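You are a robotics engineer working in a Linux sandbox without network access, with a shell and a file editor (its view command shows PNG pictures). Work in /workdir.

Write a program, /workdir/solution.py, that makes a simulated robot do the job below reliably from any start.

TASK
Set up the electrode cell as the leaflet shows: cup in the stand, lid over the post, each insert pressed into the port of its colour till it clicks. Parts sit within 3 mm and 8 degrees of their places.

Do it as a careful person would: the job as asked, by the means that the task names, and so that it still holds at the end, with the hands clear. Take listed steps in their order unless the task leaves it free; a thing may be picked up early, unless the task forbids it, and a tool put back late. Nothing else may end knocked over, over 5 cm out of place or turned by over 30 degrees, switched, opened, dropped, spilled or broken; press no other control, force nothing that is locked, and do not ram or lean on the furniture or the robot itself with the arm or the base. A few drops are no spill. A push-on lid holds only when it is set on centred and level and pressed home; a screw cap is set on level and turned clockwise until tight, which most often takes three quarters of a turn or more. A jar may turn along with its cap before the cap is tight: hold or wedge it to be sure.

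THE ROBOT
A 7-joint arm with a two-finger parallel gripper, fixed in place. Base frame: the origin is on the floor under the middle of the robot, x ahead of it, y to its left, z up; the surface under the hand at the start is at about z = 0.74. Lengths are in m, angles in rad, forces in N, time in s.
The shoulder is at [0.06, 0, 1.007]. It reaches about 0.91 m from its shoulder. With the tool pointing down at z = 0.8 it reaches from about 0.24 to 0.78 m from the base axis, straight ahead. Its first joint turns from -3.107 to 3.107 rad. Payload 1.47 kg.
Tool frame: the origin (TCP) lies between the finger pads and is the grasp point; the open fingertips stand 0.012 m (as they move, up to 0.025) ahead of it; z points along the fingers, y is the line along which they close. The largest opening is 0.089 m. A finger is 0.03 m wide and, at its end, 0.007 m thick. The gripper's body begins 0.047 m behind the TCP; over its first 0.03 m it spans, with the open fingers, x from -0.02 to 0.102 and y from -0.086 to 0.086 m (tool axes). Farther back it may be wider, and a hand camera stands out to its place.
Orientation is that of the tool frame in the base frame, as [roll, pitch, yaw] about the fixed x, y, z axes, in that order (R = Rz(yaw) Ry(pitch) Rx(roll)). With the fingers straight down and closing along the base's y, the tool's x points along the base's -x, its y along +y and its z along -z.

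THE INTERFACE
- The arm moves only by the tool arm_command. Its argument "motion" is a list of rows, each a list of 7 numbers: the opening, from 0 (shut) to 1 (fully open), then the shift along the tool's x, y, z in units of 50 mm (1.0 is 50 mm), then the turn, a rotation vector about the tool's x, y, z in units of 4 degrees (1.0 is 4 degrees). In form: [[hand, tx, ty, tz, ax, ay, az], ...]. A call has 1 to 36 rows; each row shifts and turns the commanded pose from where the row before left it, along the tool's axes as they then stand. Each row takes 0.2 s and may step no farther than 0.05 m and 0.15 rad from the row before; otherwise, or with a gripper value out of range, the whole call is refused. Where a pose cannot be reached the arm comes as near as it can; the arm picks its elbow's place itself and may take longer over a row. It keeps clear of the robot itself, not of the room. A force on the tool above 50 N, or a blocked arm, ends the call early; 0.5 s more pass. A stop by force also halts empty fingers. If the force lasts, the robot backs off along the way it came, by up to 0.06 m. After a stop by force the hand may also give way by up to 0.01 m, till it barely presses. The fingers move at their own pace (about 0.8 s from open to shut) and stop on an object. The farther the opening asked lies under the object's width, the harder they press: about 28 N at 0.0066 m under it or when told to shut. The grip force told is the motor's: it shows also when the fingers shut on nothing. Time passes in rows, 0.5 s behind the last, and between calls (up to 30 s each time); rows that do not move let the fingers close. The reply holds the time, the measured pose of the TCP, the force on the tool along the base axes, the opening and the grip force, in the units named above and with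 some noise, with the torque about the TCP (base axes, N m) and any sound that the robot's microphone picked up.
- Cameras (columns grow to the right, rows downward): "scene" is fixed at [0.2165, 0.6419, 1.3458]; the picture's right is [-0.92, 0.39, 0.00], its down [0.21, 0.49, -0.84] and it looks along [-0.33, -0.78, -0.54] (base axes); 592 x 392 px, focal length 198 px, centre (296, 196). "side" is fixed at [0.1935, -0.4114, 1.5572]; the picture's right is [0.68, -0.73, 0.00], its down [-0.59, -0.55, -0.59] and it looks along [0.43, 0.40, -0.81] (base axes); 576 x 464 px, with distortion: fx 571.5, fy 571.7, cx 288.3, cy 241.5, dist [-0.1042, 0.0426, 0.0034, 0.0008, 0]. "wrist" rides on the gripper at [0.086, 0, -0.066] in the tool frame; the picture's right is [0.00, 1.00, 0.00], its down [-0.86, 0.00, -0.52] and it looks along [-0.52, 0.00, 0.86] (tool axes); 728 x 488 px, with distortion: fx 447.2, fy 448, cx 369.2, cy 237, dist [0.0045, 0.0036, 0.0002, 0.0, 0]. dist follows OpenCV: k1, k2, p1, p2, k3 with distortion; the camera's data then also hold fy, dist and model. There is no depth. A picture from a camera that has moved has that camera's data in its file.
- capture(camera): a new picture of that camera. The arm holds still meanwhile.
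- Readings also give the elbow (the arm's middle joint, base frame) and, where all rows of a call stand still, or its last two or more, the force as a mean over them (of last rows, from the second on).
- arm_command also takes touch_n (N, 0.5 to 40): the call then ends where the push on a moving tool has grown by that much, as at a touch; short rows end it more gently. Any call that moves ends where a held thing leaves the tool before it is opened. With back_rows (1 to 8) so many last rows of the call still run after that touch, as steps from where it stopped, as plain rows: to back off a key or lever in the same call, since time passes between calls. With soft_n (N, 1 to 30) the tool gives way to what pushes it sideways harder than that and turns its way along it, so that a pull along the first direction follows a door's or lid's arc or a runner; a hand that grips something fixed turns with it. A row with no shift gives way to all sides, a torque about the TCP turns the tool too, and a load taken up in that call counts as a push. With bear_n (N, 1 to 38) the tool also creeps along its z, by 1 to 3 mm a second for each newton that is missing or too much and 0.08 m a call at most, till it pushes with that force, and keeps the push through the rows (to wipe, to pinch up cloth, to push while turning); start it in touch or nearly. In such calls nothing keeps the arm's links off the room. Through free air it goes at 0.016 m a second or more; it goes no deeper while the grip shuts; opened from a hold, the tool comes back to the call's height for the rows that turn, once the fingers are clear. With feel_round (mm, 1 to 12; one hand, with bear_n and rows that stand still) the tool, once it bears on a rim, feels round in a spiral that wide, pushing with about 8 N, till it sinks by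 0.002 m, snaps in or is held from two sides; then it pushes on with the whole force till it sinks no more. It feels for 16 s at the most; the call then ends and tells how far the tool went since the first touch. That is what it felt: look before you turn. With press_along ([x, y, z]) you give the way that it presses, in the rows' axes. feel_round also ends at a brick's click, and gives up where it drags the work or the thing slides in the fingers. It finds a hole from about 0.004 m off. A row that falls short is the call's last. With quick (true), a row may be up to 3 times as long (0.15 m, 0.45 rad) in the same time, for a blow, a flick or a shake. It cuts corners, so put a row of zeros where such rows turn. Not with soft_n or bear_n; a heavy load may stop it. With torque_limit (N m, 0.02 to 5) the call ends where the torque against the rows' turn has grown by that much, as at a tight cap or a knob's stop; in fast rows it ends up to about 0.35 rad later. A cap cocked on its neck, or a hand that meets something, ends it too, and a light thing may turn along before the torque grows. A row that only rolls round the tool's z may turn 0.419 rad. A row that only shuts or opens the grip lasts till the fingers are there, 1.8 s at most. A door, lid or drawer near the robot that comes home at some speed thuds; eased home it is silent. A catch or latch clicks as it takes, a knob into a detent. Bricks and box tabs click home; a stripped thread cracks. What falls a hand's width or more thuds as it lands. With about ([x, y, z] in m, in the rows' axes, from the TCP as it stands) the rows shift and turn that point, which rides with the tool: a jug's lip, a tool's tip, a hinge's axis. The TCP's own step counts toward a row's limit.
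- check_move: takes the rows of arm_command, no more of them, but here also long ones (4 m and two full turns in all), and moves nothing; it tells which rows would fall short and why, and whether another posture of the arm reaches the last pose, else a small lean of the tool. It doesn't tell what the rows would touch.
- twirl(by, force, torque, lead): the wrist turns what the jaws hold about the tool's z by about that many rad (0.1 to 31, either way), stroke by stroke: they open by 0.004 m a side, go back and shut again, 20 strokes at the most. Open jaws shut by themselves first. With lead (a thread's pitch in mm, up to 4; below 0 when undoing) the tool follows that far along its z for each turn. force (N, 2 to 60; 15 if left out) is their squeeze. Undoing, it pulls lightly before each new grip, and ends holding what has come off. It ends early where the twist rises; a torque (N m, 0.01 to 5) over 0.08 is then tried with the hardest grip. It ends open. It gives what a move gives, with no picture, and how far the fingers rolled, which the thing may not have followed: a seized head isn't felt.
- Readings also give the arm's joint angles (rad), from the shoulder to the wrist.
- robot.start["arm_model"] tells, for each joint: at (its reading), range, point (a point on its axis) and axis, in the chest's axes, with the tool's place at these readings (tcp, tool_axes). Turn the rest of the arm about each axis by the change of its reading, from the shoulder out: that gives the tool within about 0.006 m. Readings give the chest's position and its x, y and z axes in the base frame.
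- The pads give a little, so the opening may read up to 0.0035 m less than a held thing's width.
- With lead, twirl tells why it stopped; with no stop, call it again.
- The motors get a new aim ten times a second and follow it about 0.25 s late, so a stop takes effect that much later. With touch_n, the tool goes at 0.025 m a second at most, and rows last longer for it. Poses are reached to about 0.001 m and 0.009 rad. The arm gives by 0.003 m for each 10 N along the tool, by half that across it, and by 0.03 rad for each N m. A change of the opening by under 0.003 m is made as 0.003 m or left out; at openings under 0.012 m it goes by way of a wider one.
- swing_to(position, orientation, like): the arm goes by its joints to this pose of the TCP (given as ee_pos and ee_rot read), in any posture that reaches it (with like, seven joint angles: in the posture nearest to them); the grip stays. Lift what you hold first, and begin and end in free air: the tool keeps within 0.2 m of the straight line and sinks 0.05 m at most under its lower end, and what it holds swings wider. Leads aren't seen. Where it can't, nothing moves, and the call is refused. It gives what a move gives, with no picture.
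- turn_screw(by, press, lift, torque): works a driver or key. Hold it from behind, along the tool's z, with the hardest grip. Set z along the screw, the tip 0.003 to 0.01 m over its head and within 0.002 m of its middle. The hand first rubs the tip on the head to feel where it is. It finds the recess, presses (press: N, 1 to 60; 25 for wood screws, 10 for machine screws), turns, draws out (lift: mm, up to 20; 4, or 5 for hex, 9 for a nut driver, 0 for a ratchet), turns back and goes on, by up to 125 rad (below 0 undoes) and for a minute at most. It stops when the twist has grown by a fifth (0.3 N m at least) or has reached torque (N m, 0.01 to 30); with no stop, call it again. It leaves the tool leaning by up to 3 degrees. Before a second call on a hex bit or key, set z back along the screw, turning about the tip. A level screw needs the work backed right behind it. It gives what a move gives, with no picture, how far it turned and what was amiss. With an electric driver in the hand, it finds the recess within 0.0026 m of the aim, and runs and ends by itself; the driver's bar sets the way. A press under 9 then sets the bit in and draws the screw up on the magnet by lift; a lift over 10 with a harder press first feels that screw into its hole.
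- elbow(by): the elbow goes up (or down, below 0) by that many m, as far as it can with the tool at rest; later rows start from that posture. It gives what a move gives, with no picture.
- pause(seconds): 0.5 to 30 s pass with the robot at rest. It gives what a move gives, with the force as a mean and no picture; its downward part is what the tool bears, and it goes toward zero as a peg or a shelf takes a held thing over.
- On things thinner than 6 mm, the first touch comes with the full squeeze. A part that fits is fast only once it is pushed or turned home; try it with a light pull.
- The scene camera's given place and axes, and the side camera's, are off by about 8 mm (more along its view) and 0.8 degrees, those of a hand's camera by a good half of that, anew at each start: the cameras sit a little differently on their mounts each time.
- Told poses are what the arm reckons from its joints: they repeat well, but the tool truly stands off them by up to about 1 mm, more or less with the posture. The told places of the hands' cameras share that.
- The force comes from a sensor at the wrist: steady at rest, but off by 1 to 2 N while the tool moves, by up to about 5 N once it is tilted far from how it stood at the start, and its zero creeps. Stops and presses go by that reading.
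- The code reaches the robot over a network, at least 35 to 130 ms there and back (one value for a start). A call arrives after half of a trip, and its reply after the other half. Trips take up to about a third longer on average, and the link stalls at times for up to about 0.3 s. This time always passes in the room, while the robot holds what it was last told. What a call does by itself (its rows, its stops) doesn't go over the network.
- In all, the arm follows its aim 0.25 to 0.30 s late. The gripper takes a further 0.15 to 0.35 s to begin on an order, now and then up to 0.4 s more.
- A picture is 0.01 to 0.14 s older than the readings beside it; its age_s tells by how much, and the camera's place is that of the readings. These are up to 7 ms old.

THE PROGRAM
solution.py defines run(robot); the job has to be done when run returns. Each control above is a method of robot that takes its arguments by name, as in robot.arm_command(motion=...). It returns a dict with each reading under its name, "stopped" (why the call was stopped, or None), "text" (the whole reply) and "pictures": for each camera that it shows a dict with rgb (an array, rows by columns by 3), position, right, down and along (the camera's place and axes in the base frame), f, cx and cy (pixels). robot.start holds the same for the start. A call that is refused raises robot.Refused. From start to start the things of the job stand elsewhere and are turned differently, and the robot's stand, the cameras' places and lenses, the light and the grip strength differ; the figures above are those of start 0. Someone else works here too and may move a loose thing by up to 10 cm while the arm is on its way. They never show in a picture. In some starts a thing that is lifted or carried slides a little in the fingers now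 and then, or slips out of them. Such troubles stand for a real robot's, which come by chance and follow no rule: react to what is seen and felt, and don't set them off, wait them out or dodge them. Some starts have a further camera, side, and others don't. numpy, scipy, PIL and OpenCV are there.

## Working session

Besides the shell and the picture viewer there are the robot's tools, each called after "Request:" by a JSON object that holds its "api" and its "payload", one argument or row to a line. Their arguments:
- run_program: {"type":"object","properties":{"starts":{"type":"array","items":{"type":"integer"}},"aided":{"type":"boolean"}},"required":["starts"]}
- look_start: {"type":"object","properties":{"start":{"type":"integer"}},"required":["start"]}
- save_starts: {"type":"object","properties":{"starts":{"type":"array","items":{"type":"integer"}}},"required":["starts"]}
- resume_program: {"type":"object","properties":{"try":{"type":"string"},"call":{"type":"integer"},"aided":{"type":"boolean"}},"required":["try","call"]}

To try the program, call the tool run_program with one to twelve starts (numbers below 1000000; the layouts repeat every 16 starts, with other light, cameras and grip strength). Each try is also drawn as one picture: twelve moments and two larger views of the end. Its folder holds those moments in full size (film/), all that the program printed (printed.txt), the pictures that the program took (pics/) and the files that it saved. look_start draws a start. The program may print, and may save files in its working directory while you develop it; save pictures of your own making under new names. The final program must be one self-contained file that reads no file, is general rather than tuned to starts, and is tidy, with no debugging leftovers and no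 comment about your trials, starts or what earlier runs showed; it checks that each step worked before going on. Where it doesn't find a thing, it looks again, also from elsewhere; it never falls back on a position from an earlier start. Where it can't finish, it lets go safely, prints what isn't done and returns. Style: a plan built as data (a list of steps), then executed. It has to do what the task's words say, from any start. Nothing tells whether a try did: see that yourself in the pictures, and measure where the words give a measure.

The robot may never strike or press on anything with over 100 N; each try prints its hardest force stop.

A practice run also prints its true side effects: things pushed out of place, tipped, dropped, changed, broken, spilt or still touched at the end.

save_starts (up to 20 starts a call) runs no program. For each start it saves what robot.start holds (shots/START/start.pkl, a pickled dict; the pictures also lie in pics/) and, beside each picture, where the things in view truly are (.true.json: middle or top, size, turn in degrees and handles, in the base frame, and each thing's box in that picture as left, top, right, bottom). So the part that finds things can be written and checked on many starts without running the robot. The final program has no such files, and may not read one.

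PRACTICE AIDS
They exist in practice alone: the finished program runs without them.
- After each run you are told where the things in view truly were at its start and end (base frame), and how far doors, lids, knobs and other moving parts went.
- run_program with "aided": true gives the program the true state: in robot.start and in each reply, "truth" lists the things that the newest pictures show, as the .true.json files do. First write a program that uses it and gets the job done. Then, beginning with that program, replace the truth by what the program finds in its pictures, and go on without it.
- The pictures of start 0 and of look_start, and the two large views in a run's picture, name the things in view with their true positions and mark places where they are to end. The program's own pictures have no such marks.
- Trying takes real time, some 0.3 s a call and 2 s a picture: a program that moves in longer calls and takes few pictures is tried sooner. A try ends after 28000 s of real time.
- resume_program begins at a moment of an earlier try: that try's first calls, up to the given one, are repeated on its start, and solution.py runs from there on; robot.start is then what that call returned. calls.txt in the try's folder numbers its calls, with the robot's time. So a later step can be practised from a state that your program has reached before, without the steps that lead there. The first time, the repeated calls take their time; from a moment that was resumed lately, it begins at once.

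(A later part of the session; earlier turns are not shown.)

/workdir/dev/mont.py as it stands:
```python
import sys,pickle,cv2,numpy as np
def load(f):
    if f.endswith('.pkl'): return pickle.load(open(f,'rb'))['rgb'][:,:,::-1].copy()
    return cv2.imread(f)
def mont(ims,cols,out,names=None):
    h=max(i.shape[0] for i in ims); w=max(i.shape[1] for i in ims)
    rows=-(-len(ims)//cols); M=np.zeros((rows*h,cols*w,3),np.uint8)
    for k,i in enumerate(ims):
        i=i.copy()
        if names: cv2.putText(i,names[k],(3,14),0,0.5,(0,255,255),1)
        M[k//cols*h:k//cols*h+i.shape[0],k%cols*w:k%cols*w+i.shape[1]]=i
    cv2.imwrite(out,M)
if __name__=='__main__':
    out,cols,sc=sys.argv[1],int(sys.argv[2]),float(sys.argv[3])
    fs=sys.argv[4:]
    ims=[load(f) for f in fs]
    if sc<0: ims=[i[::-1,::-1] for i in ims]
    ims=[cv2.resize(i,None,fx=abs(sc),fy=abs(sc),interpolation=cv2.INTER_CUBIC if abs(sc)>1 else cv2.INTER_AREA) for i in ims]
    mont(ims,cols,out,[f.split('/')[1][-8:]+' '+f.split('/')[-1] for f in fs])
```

View /workdir/dev/a.png

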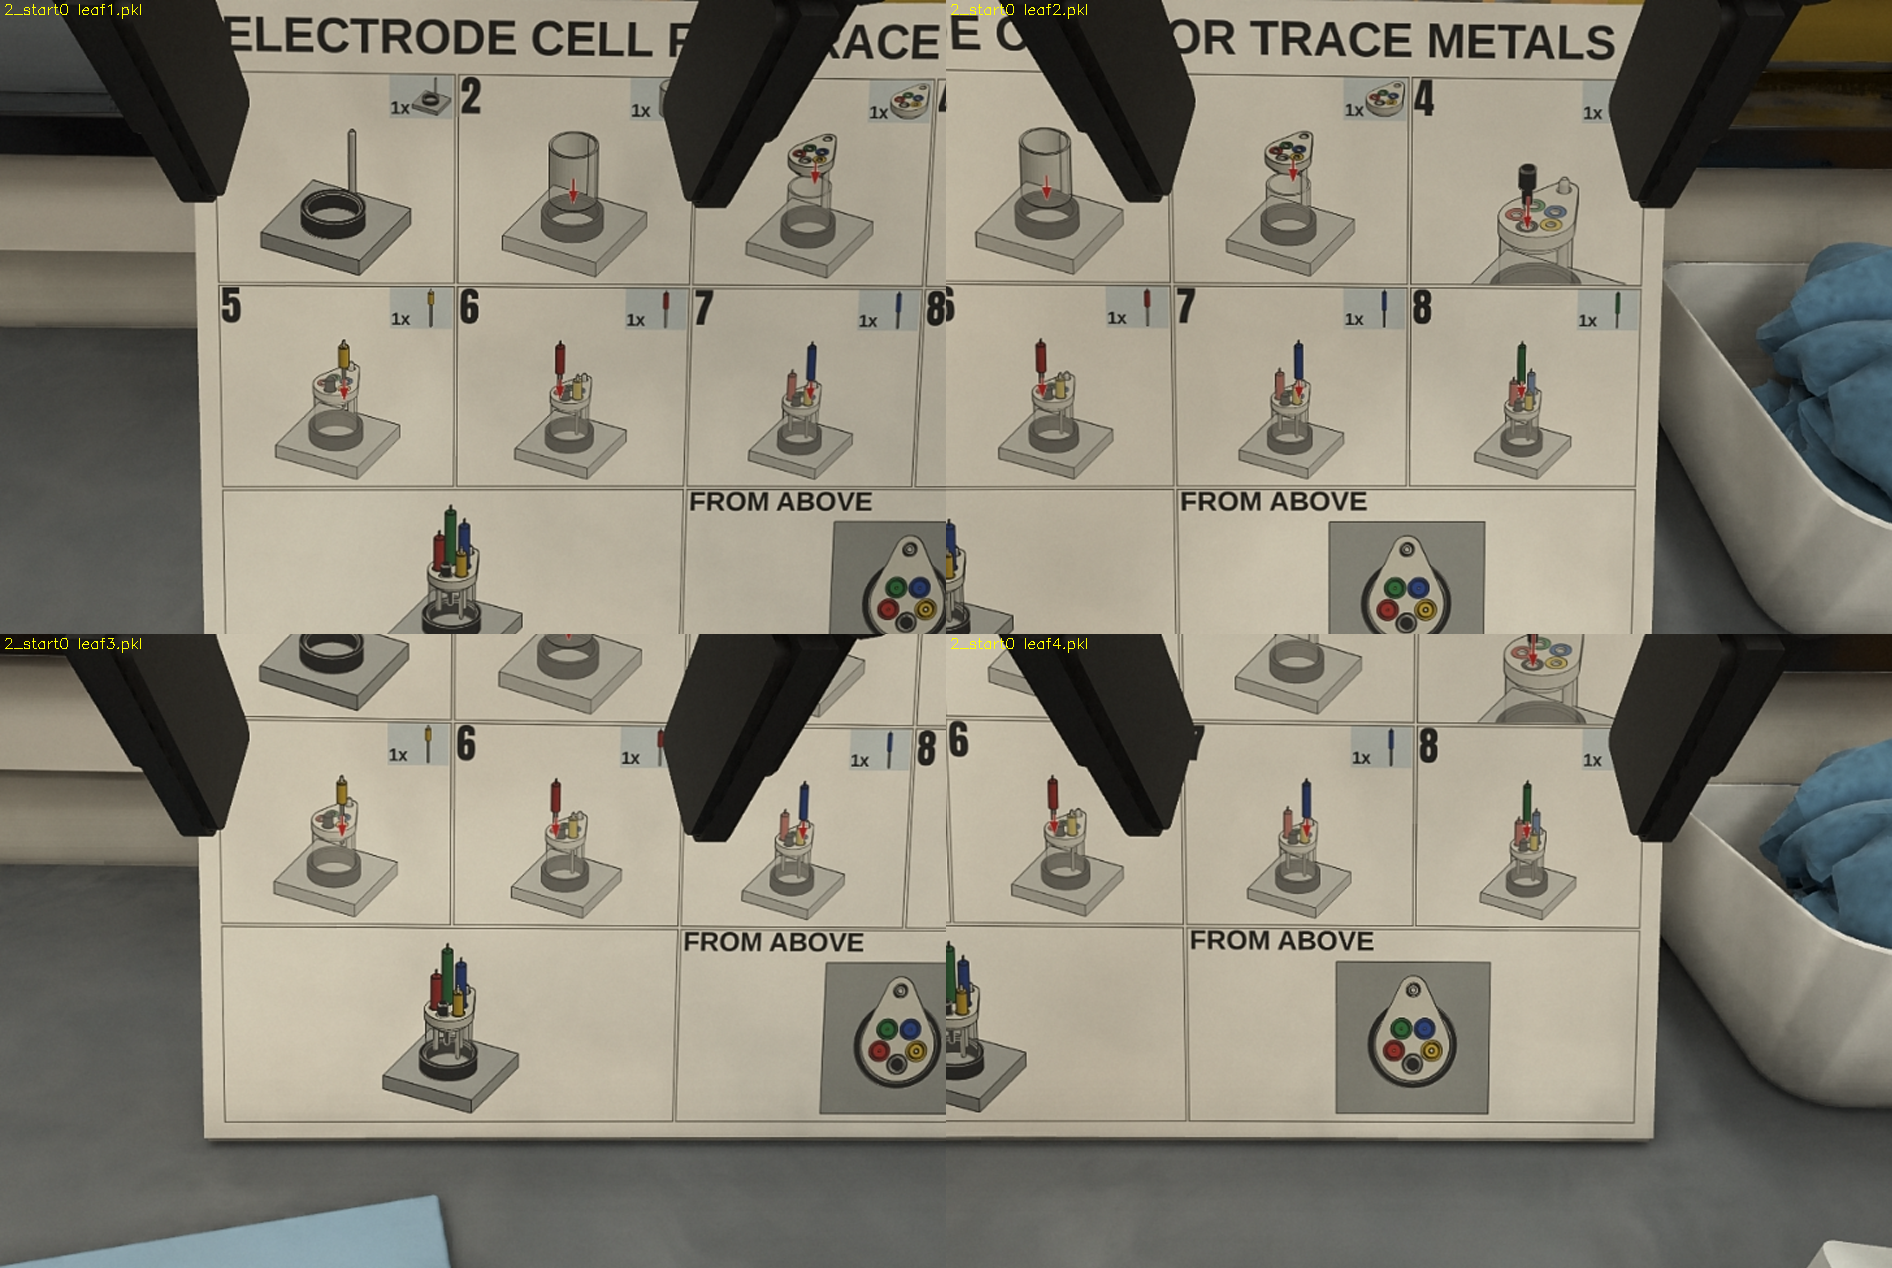

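View /workdir/dev/b.png

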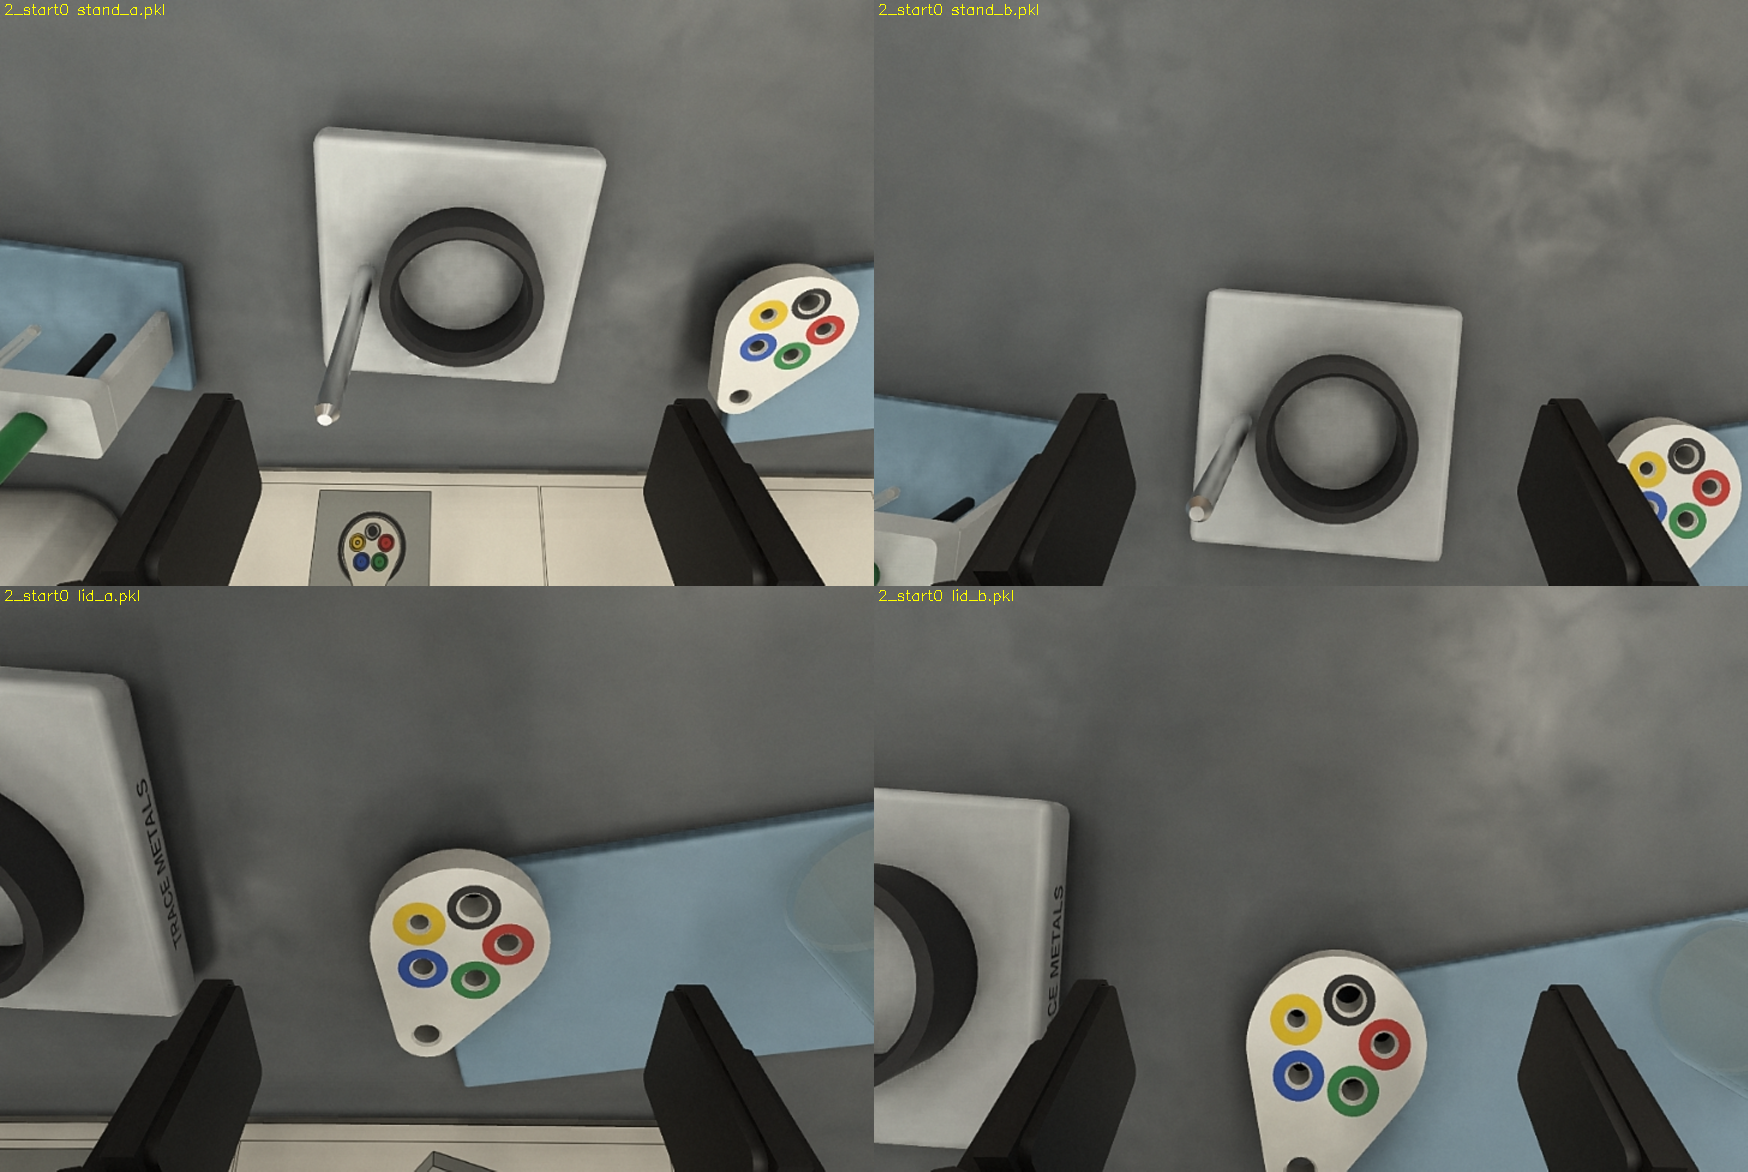

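View /workdir/dev/c.png

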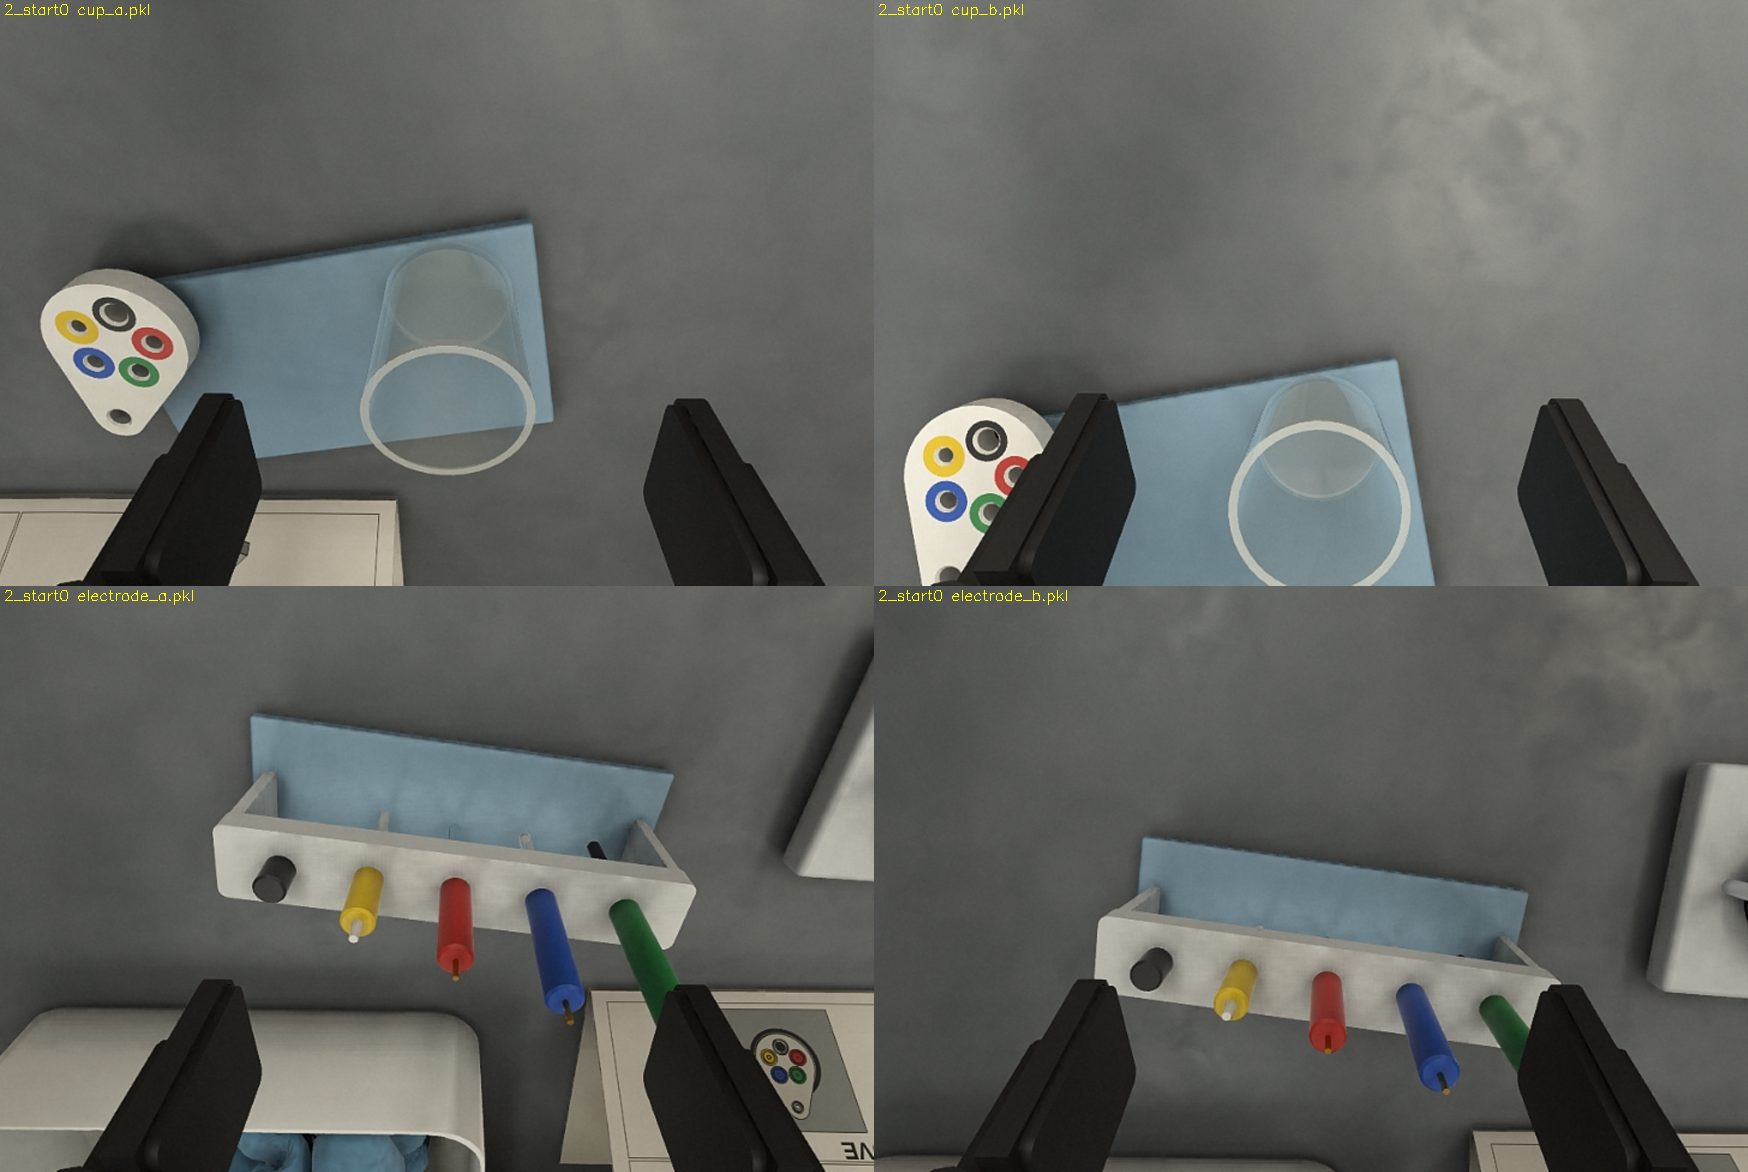

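```bash
cd /workdir; python3 -c "
import pickle
for s in range(16):
    d=pickle.load(open(f'shots/{s}/start.pkl','rb')); print(s,d['joint angles'],d['chest position'],d['arm_model']['range'][6])
"
cat > dev/base.py <<'EOF'
import numpy as np, cv2, pickle, time
from scipy.spatial.transform import Rotation as Rot

def rot_of(r): return Rot.from_euler('xyz', r['ee_rot']).as_matrix()
def down(yaw=0.0, pitch=0.0, roll=0.0):
    return Rot.from_euler('z', yaw).as_matrix() @ Rot.from_euler('y', -pitch).as_matrix() @ Rot.from_euler('x', roll).as_matrix() @ np.diag([-1., 1., -1.])

class Arm:
    def __init__(s, robot):
        s.robot = robot; s.r = robot.start; s.hand = 1.0; s.cp=s.p; s.cR=s.R
    @property
    def p(s): return np.array(s.r['ee_pos'])
    @property
    def R(s): return rot_of(s.r)
    def rows(s, p, R, step=0.04, astep=0.12):
        p0 = s.cp; R0 = s.cR
        rv = Rot.from_matrix(R0.T @ R).as_rotvec()
        n = max(1, int(np.ceil(max(np.linalg.norm(p - p0) / step, np.linalg.norm(rv) / astep))))
        out = []
        for i in range(n):
            Ri = R0 @ Rot.from_rotvec(rv * i / n).as_matrix()
            out.append([s.hand, *(Ri.T @ (p - p0) / n / 0.05), *(rv / n / np.radians(4))])
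        return [[float(v) for v in r] for r in out]
    def go(s, p, R=None, step=0.04, still=1, **kw):
        R = s.cR if R is None else R
        p=np.array(p,float)
        rows = s.rows(p, R, step)+[[s.hand,0,0,0,0,0,0]]*still
        for i in range(0, len(rows), 36):
            s.r = s.robot.arm_command(motion=rows[i:i + 36], **kw)
            if s.r['stopped']: break
        print('go', np.round(p, 4), 'err', np.round((s.p - p) * 1000, 1), np.round(np.degrees(Rot.from_matrix(R.T @ s.R).as_rotvec()), 2), s.r['stopped'], s.r['force'], 'w',s.r['grip_width'], 't', s.r['t'], 'j7', s.r['joint angles'][6])
        s.cp,s.cR=(s.p,s.R) if s.r['stopped'] else (p,R)
        return s.r
    def grip(s,w):
        s.hand=float(np.clip(w/0.0888,0,1))
        s.r=s.robot.arm_command(motion=[[s.hand,0,0,0,0,0,0]]*2)
        print('grip',w,s.r['grip_width'],s.r['finger_force'],s.r['force'],s.r['ee_pos'])
    def snap(s, name, cam='wrist'):
        r = s.robot.capture(camera=cam)
        d = dict(r['pictures'][cam]); d.update({k: s.r.get(k) for k in ('ee_pos', 'ee_rot', 'grip_width','joint angles')}); d['truth']=r.get('truth')
        pickle.dump(d, open(name + '.pkl', 'wb'))
        return r
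    def view(s,name,c,yaw,pitch,dist,roll=0):
        R=down(yaw,pitch,roll)
        cam=np.array([0.086,0,-0.066]); al=np.array([-0.515,0,0.857]); dn=np.array([-0.857,0,-0.515])
        s.go(np.array(c)-R@(cam+dist*al),R); s.snap(name)
EOF
cat dev/base.py > solution.py; cat >> solution.py <<'EOF'

def run(robot):
    a = Arm(robot)
    T = {t['name']: t for t in robot.start['truth']}
    lid=np.array(T['cell lid']['centre']); st=np.array(T['cell stand']['centre']); rk=np.array(T['counter electrode']['centre']); cup=np.array(T['glass cell cup']['centre'])
    for i,(y,p) in enumerate([(0,0),(0,-0.45),(-0.8,0.15),(-1.57,-0.2),(-2.3,0.1),(-3.14,-0.5),(-3.9,-0.1),(-4.7,-0.3)]):
        a.view(f'lid{i}',lid,y,p,0.21)
    a.go(a.cp+[0,0,0.08])
    for i,(y,p) in enumerate([(-4.7,-0.3),(-3.9,0),(-3.14,-0.5),(-2.3,0),(-1.57,-0.2),(0,-0.45),(0,0.3)]):
        a.view(f'st{i}',st,y,p,0.24)
    a.go(a.cp+[0,0,0.08])
    for i,(y,p) in enumerate([(0,0.3),(-1.57,-0.3),(-3.14,-0.4)]):
        a.view(f'cup{i}',cup,y,p,0.22)
    a.go(a.cp+[0,0,0.1])
    for i,(y,p) in enumerate([(-3.14,-0.3),(-2.3,0),(-1.0,0),(0,-0.4),(0,0.1),(0,0.55)]):
        a.view(f'rk{i}',rk+[0,0,0.02],y,p,0.27)
    a.go([0.45,0,0.95],down())
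    a.go([0.45,0,0.8],down())
    for w in [0.0888,0.075,0.06,0.04,0.02,0.013,0.0]:
        a.grip(w)
        a.go([0.45,0,0.772])
        r=a.go([0.45,0,0.74],touch_n=2,step=0.001,still=0)
        if w>0.08: print(r['text'])
        r=robot.pause(seconds=0.5); print('  pause',r['ee_pos'],r['force'])
        a.go([0.45,0,0.8])
    a.go([0.5,0.2,0.8],down())
    for w in [0.0888,0.06,0.02,0.013]:
        a.grip(w); a.snap(f'fing{int(w*1000)}')
EOF
```

```text
0 [1.73, -0.468, -1.307, 1.866, -0.456, 1.422, -2.618] [-0.0001, 0.0001, 1.0069] [-3.05433, 3.05433]
1 [-1.011, 0.033, 0.241, 1.754, -0.009, 1.353, 2.374] [-0.0001, -0.0, 1.0069] [-3.05433, 3.05433]
2 [1.124, -0.201, -0.602, 1.972, -0.117, 1.333, -2.583] [0.0, 0.0002, 1.0071] [-3.05433, 3.05433]
3 [1.564, -0.639, -1.065, 2.056, -0.552, 1.45, -2.471] [-0.0001, -0.0, 1.007] [-3.05433, 3.05433]
4 [-0.691, -0.237, 0.145, 2.077, 0.035, 1.299, 2.58] [0.0, 0.0001, 1.007] [-3.05433, 3.05433]
5 [-1.703, -0.965, 0.789, 2.058, 0.646, 1.819, 2.142] [-0.0001, -0.0001, 1.0072] [-3.05433, 3.05433]
6 [1.396, -0.815, -0.929, 2.175, -0.623, 1.541, -2.466] [-0.0001, 0.0002, 1.0069] [-3.05433, 3.05433]
7 [0.78, -0.031, 0.038, 1.993, 0.002, 1.18, -2.323] [-0.0001, 0.0002, 1.0071] [-3.05433, 3.05433]
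8 [0.77, -0.002, 0.002, 1.833, 0.0, 1.311, -2.37] [-0.0001, -0.0001, 1.007] [-3.05433, 3.05433]
9 [0.799, 0.016, 0.005, 1.686, 0.002, 1.44, -2.335] [-0.0001, -0.0, 1.007] [-3.05433, 3.05433]
10 [-0.684, -0.26, 0.129, 2.114, 0.035, 1.286, 2.573] [-0.0, 0.0001, 1.0071] [-3.05433, 3.05433]
11 [1.342, -0.412, -0.895, 2.162, -0.335, 1.264, -2.548] [0.0, -0.0, 1.007] [-3.05433, 3.05433]
12 [-0.787, -0.272, 0.384, 2.049, 0.103, 1.346, 2.704] [-0.0002, -0.0001, 1.0072] [-3.05433, 3.05433]
13 [-1.496, -0.778, 0.754, 2.161, 0.501, 1.6, 2.251] [0.0001, -0.0001, 1.0071] [-3.05433, 3.05433]
14 [1.484, -0.78, -0.895, 2.171, -0.583, 1.532, -2.356] [-0.0002, -0.0, 1.007] [-3.05433, 3.05433]
15 [1.07, -0.623, -0.492, 2.344, -0.286, 1.372, -2.424] [-0.0001, 0.0, 1.0069] [-3.05433, 3.05433]
```

Request:
{"api": "run_program", "payload": {
  "starts": [0],
  "aided": true
}}

```text
start 0: the program ran to its end; ended at 128 s after 97 calls; force stops 1, the hardest at 85 N; side effects: none; picture: runs/003_start0/film.png
truly, at the start (base frame, m): cell stand middle [0.562, -0.027, 0.797], turned 176.0 degrees; glass cell cup middle [0.573, 0.269, 0.783], turned 103.0 degrees; cell lid middle [0.598, 0.128, 0.757], turned -105.0 degrees; port stopper middle [0.583, -0.34, 0.816], turned -98.0 degrees; gas inlet tube middle [0.588, -0.304, 0.803], turned -98.0 degrees; counter electrode middle [0.593, -0.269, 0.812], turned -98.0 degrees; reference electrode middle [0.598, -0.233, 0.819], turned -98.0 degrees; working electrode middle [0.602, -0.197, 0.827], turned -98.0 degrees; cell parts board middle [0.61, 0.218, 0.744], turned -79.0 degrees; cell leaflet middle [0.808, 0.031, 0.873], turned -90.0 degrees; electrode holder middle [0.593, -0.269, 0.778], turned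 -98.0 degrees
truly, at the end (base frame, m): cell stand middle [0.562, -0.027, 0.797], turned 176.0 degrees; glass cell cup middle [0.573, 0.269, 0.783], turned 103.0 degrees; cell lid middle [0.598, 0.128, 0.757], turned -105.0 degrees; port stopper middle [0.583, -0.34, 0.816], turned -98.0 degrees; gas inlet tube middle [0.588, -0.304, 0.803], turned -98.0 degrees; counter electrode middle [0.593, -0.269, 0.812], turned -98.0 degrees; reference electrode middle [0.598, -0.233, 0.819], turned -98.0 degrees; working electrode middle [0.602, -0.197, 0.827], turned -98.0 degrees; cell parts board middle [0.61, 0.218, 0.744], turned -79.0 degrees; cell leaflet middle [0.808, 0.031, 0.873], turned -90.0 degrees
 0.74] err [ 0.6  0.1 26.6] [0. 0. 0.] stopped in row 7: the force on the tool changed by as much as was asked; the commanded pose now lies on the row's line, as far along as the tool got [-0.1, -0.5, -0.1] w 0.04 t 97.7 j7 -1.941
  pause [0.4506, 0.0001, 0.7666] [0.0, -0.3, -0.3]
go [0.45 0.   0.8 ] err [0.  0.1 0.2] [-0.01 -0.12 -0.05] None [-0.1, -0.1, -0.5] w 0.04 t 99.8 j7 -1.993
grip 0.02 0.0199 0.1 [-0.1, -0.4, -0.2] [0.45, 0.0, 0.8001]
go [0.45  0.    0.772] err [ 0.3 -0.1 -0.1] [0. 0. 0.] None [-0.4, -0.7, -0.3] w 0.0199 t 102.3 j7 -1.953
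go [0.45 0.   0.74] err [ 0.4 -0.3 27.3] [ 0.   -0.11  0.01] stopped in row 7: the force on the tool changed by as much as was asked; the commanded pose now lies on the row's line, as far along as the tool got [-0.4, -0.2, -0.3] w 0.0199 t 104.2 j7 -1.946
  pause [0.4504, -0.0003, 0.7673] [-0.2, 0.0, -0.3]
go [0.45 0.   0.8 ] err [-0.4  0.   0. ] [0. 0. 0.] None [0.0, -0.3, -0.5] w 0.0199 t 106.3 j7 -1.997
grip 0.013 0.0129 0.1 [0.0, -0.3, -0.5] [0.4496, -0.0001, 0.7998]
go [0.45  0.    0.772] err [-0.6 -0.  -0.2] [-0.    0.11 -0.01] None [-0.5, -0.2, 0.0] w 0.0129 t 108.7 j7 -1.955
go [0.45 0.   0.74] err [-0.4 -0.2 27.1] [-0.    0.11 -0.01] stopped in row 7: the force on the tool changed by as much as was asked; the commanded pose now lies on the row's line, as far along as the tool got [0.2, -0.2, -0.4] w 0.0129 t 110.7 j7 -1.946
  pause [0.4495, -0.0001, 0.7671] [0.2, -0.3, -0.5]
go [0.45 0.   0.8 ] err [-0.7  0.3  0.1] [ 0.   -0.11  0.01] None [0.2, -0.2, -0.7] w 0.0129 t 112.7 j7 -1.998
grip 0.0 0.0 22.6 [0.2, -0.2, -0.8] [0.4493, 0.0004, 0.8001]
go [0.45  0.    0.772] err [-0.3 -0.1  0.3] [-0.01 -0.12 -0.05] None [-0.2, 0.2, -0.2] w 0.0 t 115.1 j7 -1.958
go [0.45 0.   0.74] err [-0.4 -0.2 25.8] [ 0.   -0.11  0.01] stopped in row 8: the force on the tool changed by as much as was asked; the commanded pose now lies on the row's line, as far along as the tool got [0.0, -0.2, -0.2] w 0.0 t 117.4 j7 -1.948
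  pause [0.4495, -0.0002, 0.7658] [-0.1, -0.2, -0.3]
go [0.45 0.   0.8 ] err [ 0.  -0.4  0.1] [0. 0. 0.] None [0.1, -0.1, -0.5] w 0.0 t 119.5 j7 -2.005
go [0.5 0.2 0.8] err [0.5 0.5 0.1] [0.09 0.   0.02] None [0.0, -0.2, -0.5] w 0.0 t 121.5 j7 -1.991
grip 0.0888 0.0888 0.2 [-0.1, -0.4, -0.7] [0.5006, 0.2001, 0.7998]
grip 0.06 0.0599 0.1 [-0.1, -0.4, -0.7] [0.5006, 0.2001, 0.7998]
grip 0.02 0.0199 0.1 [-0.2, -0.5, -0.7] [0.5006, 0.2001, 0.7998]
grip 0.013 0.0129 0.1 [-0.1, -0.5, -0.6] [0.5006, 0.2001, 0.7998]
```

```bash
cd /workdir; sed 's/the commanded pose now lies.*got//' runs/003_start0/printed.txt | cut -c1-220 | head -66
```

```text
go [0.5758 0.128  0.871 ] err [-0.5 -0.2 -0.7] [0.02 0.11 0.02] None [0.1, -0.2, -0.2] w 0.0888 t 1.8 j7 -2.429
go [0.6276 0.128  0.8693] err [-0.7  0.4 -0.6] [-0.08  0.   -0.03] None [0.1, 0.1, -0.5] w 0.0888 t 3.5 j7 -2.653
go [0.5709 0.1559 0.8664] err [-0.4 -0.5 -0.7] [-0.03  0.11 -0.02] None [0.1, 0.2, -0.3] w 0.0888 t 6.2 j7 -1.55
go [0.598  0.1271 0.8731] err [-0.2  0.  -0.5] [-0.1   0.17  0.03] None [0.0, 0.0, -0.2] w 0.0888 t 8.7 j7 -1.182
go [0.6203 0.1529 0.8682] err [-0.3  0.1 -0.7] [-0.34 -0.06 -0.19] None [-0.2, -0.2, 0.0] w 0.0888 t 11.0 j7 -0.222
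go [0.5628 0.1279 0.8676] err [-0.9 -0.3 -0.2] [-0.02 -0.17 -0.02] None [0.3, -0.1, -0.5] w 0.0888 t 13.8 j7 0.995
go [0.6057 0.1207 0.8726] err [-0.3  0.1 -0.3] [-0.31  0.11 -0.08] None [0.0, 0.1, -0.5] w 0.0888 t 16.2 j7 1.356
go [0.5978 0.1405 0.8724] err [-0.6  0.4 -0.1] [ 0.04 -0.06 -0.02] None [-0.1, -0.2, -0.6] w 0.0888 t 18.6 j7 2.351
go [0.5978 0.1405 0.9524] err [-0.6 -0.1 -0.1] [ 0.06 -0.06 -0.08] None [-0.3, 0.0, 0.1] w 0.0888 t 19.8 j7 2.271
go [ 0.5619 -0.0216  0.9416] err [-0.5 -0.4 -0.3] [-0.12 -0.    0.09] None [-0.2, -0.3, 0.0] w 0.0888 t 21.6 j7 1.953
go [ 0.5893 -0.0529  0.9367] err [-0.6 -0.3  0.7] [-0.03  0.17  0.03] None [0.0, -0.1, -0.8] w 0.0888 t 24.1 j7 0.96
go [ 0.528  -0.0271  0.9376] err [-0.3  0.5  0.4] [-0.11 -0.17 -0.17] None [0.2, -0.2, -0.4] w 0.0888 t 26.7 j7 0.494
go [0.5871 0.001  0.9367] err [-0.3  0.3  0.1] [-0.02 -0.17 -0.08] None [0.0, -0.1, -0.4] w 0.0888 t 29.4 j7 -0.424
go [ 0.562  -0.0179  0.9414] err [-0.8 -0.1  0.7] [-0.18 -0.34 -0.14] None [0.3, 0.0, -0.7] w 0.0888 t 31.6 j7 -1.173
go [ 0.5889 -0.027   0.9391] err [-0.8  0.  -0. ] [0.17 0.23 0.08] None [-0.3, -0.3, -0.3] w 0.0888 t 35.3 j7 -2.686
go [ 0.4848 -0.027   0.9193] err [-1.3  0.2  0.2] [ 0.18 -0.11 -0.09] None [0.0, -0.2, -0.5] w 0.0888 t 37.6 j7 -2.346
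go [ 0.4848 -0.027   0.9993] err [-0.7  0.8  0.8] [ 0.06 -0.11 -0.09] None [-0.2, -0.5, -0.4] w 0.0888 t 38.9 j7 -2.405
go [0.5107 0.269  0.892 ] err [-0.8  0.2 -0.4] [ 0.18 -0.   -0.09] None [0.1, 0.0, -0.3] w 0.0888 t 41.5 j7 -1.782
go [0.573  0.2589 0.9081] err [-0.6  0.  -0.9] [ 0.02 -0.29 -0.13] None [-0.6, -0.3, -0.2] w 0.0888 t 45.2 j7 -0.731
go [0.5504 0.269  0.9065] err [-0.4  0.4 -0.7] [-0.24 -0.    0.08] None [-0.2, -0.5, -0.4] w 0.0888 t 48.9 j7 1.126
go [0.5504 0.269  1.0065] err [-1.2  0.9 -0.6] [-0.2   0.   -0.02] None [-0.1, 0.1, -0.5] w 0.0888 t 50.4 j7 0.857
go [ 0.5948 -0.269   1.0057] err [-0.7  1.   1.5] [-0.15  0.23 -0.19] None [-0.2, 0.2, 0.0] w 0.0888 t 54.1 j7 -0.504
go [ 0.6283 -0.2294  0.9974] err [-0.9  0.8  1. ] [-0.09 -0.17  0.21] None [0.1, 0.0, -0.3] w 0.0888 t 56.6 j7 -1.028
go [ 0.5643 -0.2244  0.9974] err [-0.4  1.2  1.2] [ 0.09 -0.29  0.09] None [0.1, -0.2, -0.4] w 0.0888 t 59.7 j7 -2.342
go [ 0.6085 -0.269   1.005 ] err [-11.6  12.3  -1.7] [-2.8  -5.17 14.18] None [-0.4, 0.1, -0.1] w 0.0888 t 62.0 j7 -3.061
go [ 0.5237 -0.269   0.9913] err [-8.1 32.1 -8.9] [ 4.41 -5.25 13.75] None [-0.4, 0.4, -0.2] w 0.0888 t 64.0 j7 -2.641
go [ 0.4613 -0.269   0.9453] err [ -1.5  44.6 -15.6] [10.04 -5.27 10.54] None [-0.3, 0.0, -0.1] w 0.0888 t 65.7 j7 -2.473
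go [0.45 0.   0.95] err [ 65.2  38.6 -26.9] [ 3.06 -5.35 14.12] None [-0.2, -0.2, -0.3] w 0.0888 t 68.0 j7 -2.058
go [0.45 0.   0.8 ] err [75.6 28.8 -9.7] [ 3.66 -4.98 14.31] stopped in row 5: the force on the tool passed its limit at 85 N (the readings are from after the stop); the commanded pose is now the measured one [-0.9, 0.3,
grip 0.0888 0.0888 0.1 [-0.5, 0.1, 0.8] [0.5258, 0.0285, 0.7904]
go [0.45  0.    0.772] err [ 0.9 -0.  -0.8] [-0.24 -0.01 -0.11] None [0.0, 0.0, -0.4] w 0.0888 t 72.0 j7 -1.939
go [0.45 0.   0.74] err [ 0.9  1.  16. ] [-0.3  -0.01 -0.11] stopped in row 17: the force on the tool changed by as much as was asked;  [-0.1, -0.1, 0.2] w 0.0888 t 76.0 j7 -1.916
t: 76.0
ee_pos: [0.4509, 0.001, 0.756]
ee_rot: [-3.094, 0.094, 2.896]
force: [-0.1, -0.1, 0.2]
torque: [0.02, 0.01, 0.0]
grip_width: 0.0888
finger_force: 0.0
joint angles: [1.703, -0.988, -1.733, 2.478, -1.417, 1.037, -1.916]
elbow: [0.1441, -0.2399, 1.1609]
joints allow a turn about the tool's z of: [5.411, -1.047]
chest position: [-0.0001, 0.0001, 1.0069]
chest axes: [[1.0, 0.0, 0.0], [0.0, 1.0, 0.0], [0.0, 0.0, 1.0]]
stops so far: 1, the hardest at 85 N
stopped in row 17: the force on the tool changed by as much as was asked; 
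  pause [0.4509, 0.001, 0.756] [0.1, 0.1, 0.2]
go [0.45 0.   0.8 ] err [-0.2 -0.5 -0.1] [ 0.06 -0.   -0.  ] None [0.0, 0.3, -0.4] w 0.0888 t 78.3 j7 -1.981
grip 0.075 0.0748 0.1 [-0.1, 0.2, -0.4] [0.4498, -0.0005, 0.7998]
go [0.45  0.    0.772] err [-0.2 -0.6  0.4] [0.07 0.01 0.11] None [-0.3, -0.5, -0.2] w 0.0748 t 80.7 j7 -1.944
go [0.45 0.   0.74] err [-0.2 -0.8 20.7] [ 0.06 -0.   -0.  ] stopped in row 14: the force on the tool changed by as much as was asked;  [-0.2, -0.3, -0.1] w 0.0748 t 84.0 j7 -1.929
  pause [0.4499, -0.0009, 0.7607] [-0.3, 0.0, -0.3]
go [0.45 0.   0.8 ] err [-0.6  0.  -0.3] [0. 0. 0.] None [0.0, 0.1, -0.8] w 0.0748 t 86.1 j7 -1.984
grip 0.06 0.0599 0.1 [0.0, 0.1, -0.9] [0.4494, -0.0001, 0.7996]
go [0.45  0.    0.772] err [-0.5 -0.2 -0.4] [0. 0. 0.] None [-0.1, -0.4, -0.2] w 0.0599 t 88.7 j7 -1.944
go [0.45 0.   0.74] err [-0.9 -0.6 24.2] [0. 0. 0.] stopped in row 9: the force on the tool changed by as much as was asked;  [-0.2, -0.4, 0.0] w 0.0599 t 91.1 j7 -1.936
  pause [0.4491, -0.0006, 0.7643] [-0.1, -0.4, -0.2]
go [0.45 0.   0.8 ] err [ 0.2  0.1 -0.1] [0. 0. 0.] None [-0.1, -0.2, -0.6] w 0.0599 t 93.2 j7 -1.988
grip 0.04 0.04 0.1 [-0.2, -0.2, -0.6] [0.4503, 0.0001, 0.8]
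go [0.45  0.    0.772] err [ 0.5 -0.1 -0.4] [0. 0. 0.] None [0.1, -0.1, -0.3] w 0.04 t 95.6 j7 -1.95
go [0.45 0.   0.74] err [ 0.6  0.1 26.6] [0. 0. 0.] stopped in row 7: the force on the tool changed by as much as was asked;  [-0.1, -0.5, -0.1] w 0.04 t 97.7 j7 -1.941
  pause [0.4506, 0.0001, 0.7666] [0.0, -0.3, -0.3]
go [0.45 0.   0.8 ] err [0.  0.1 0.2] [-0.01 -0.12 -0.05] None [-0.1, -0.1, -0.5] w 0.04 t 99.8 j7 -1.993
grip 0.02 0.0199 0.1 [-0.1, -0.4, -0.2] [0.45, 0.0, 0.8001]
go [0.45  0.    0.772] err [ 0.3 -0.1 -0.1] [0. 0. 0.] None [-0.4, -0.7, -0.3] w 0.0199 t 102.3 j7 -1.953
go [0.45 0.   0.74] err [ 0.4 -0.3 27.3] [ 0.   -0.11  0.01] stopped in row 7: the force on the tool changed by as much as was asked;  [-0.4, -0.2, -0.3] w 0.0199 t 104.2 j7 -1.946
```

```bash
cd /workdir; r=runs/003_start0; python3 - <<'EOF'
import sys; sys.path.insert(0,'dev')
from mont import *
r='runs/003_start0/'
ims=[cv2.resize(load(r+f'lid{i}.pkl')[127:357,255:485],None,fx=2.6,fy=2.6,interpolation=cv2.INTER_CUBIC) for i in (0,1,5)]
ims+=[cv2.resize(load(r+f'st{i}.pkl')[80:430,195:545],(598,598),interpolation=cv2.INTER_CUBIC) for i in (0,2,6)]
mont(ims,3,'dev/a.png')
EOF
python3 dev/mont.py dev/b.png 3 0.85 $r/rk{0,3,5}.pkl $r/fing{88,60,13}.pkl
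```

```text
(no output)
```

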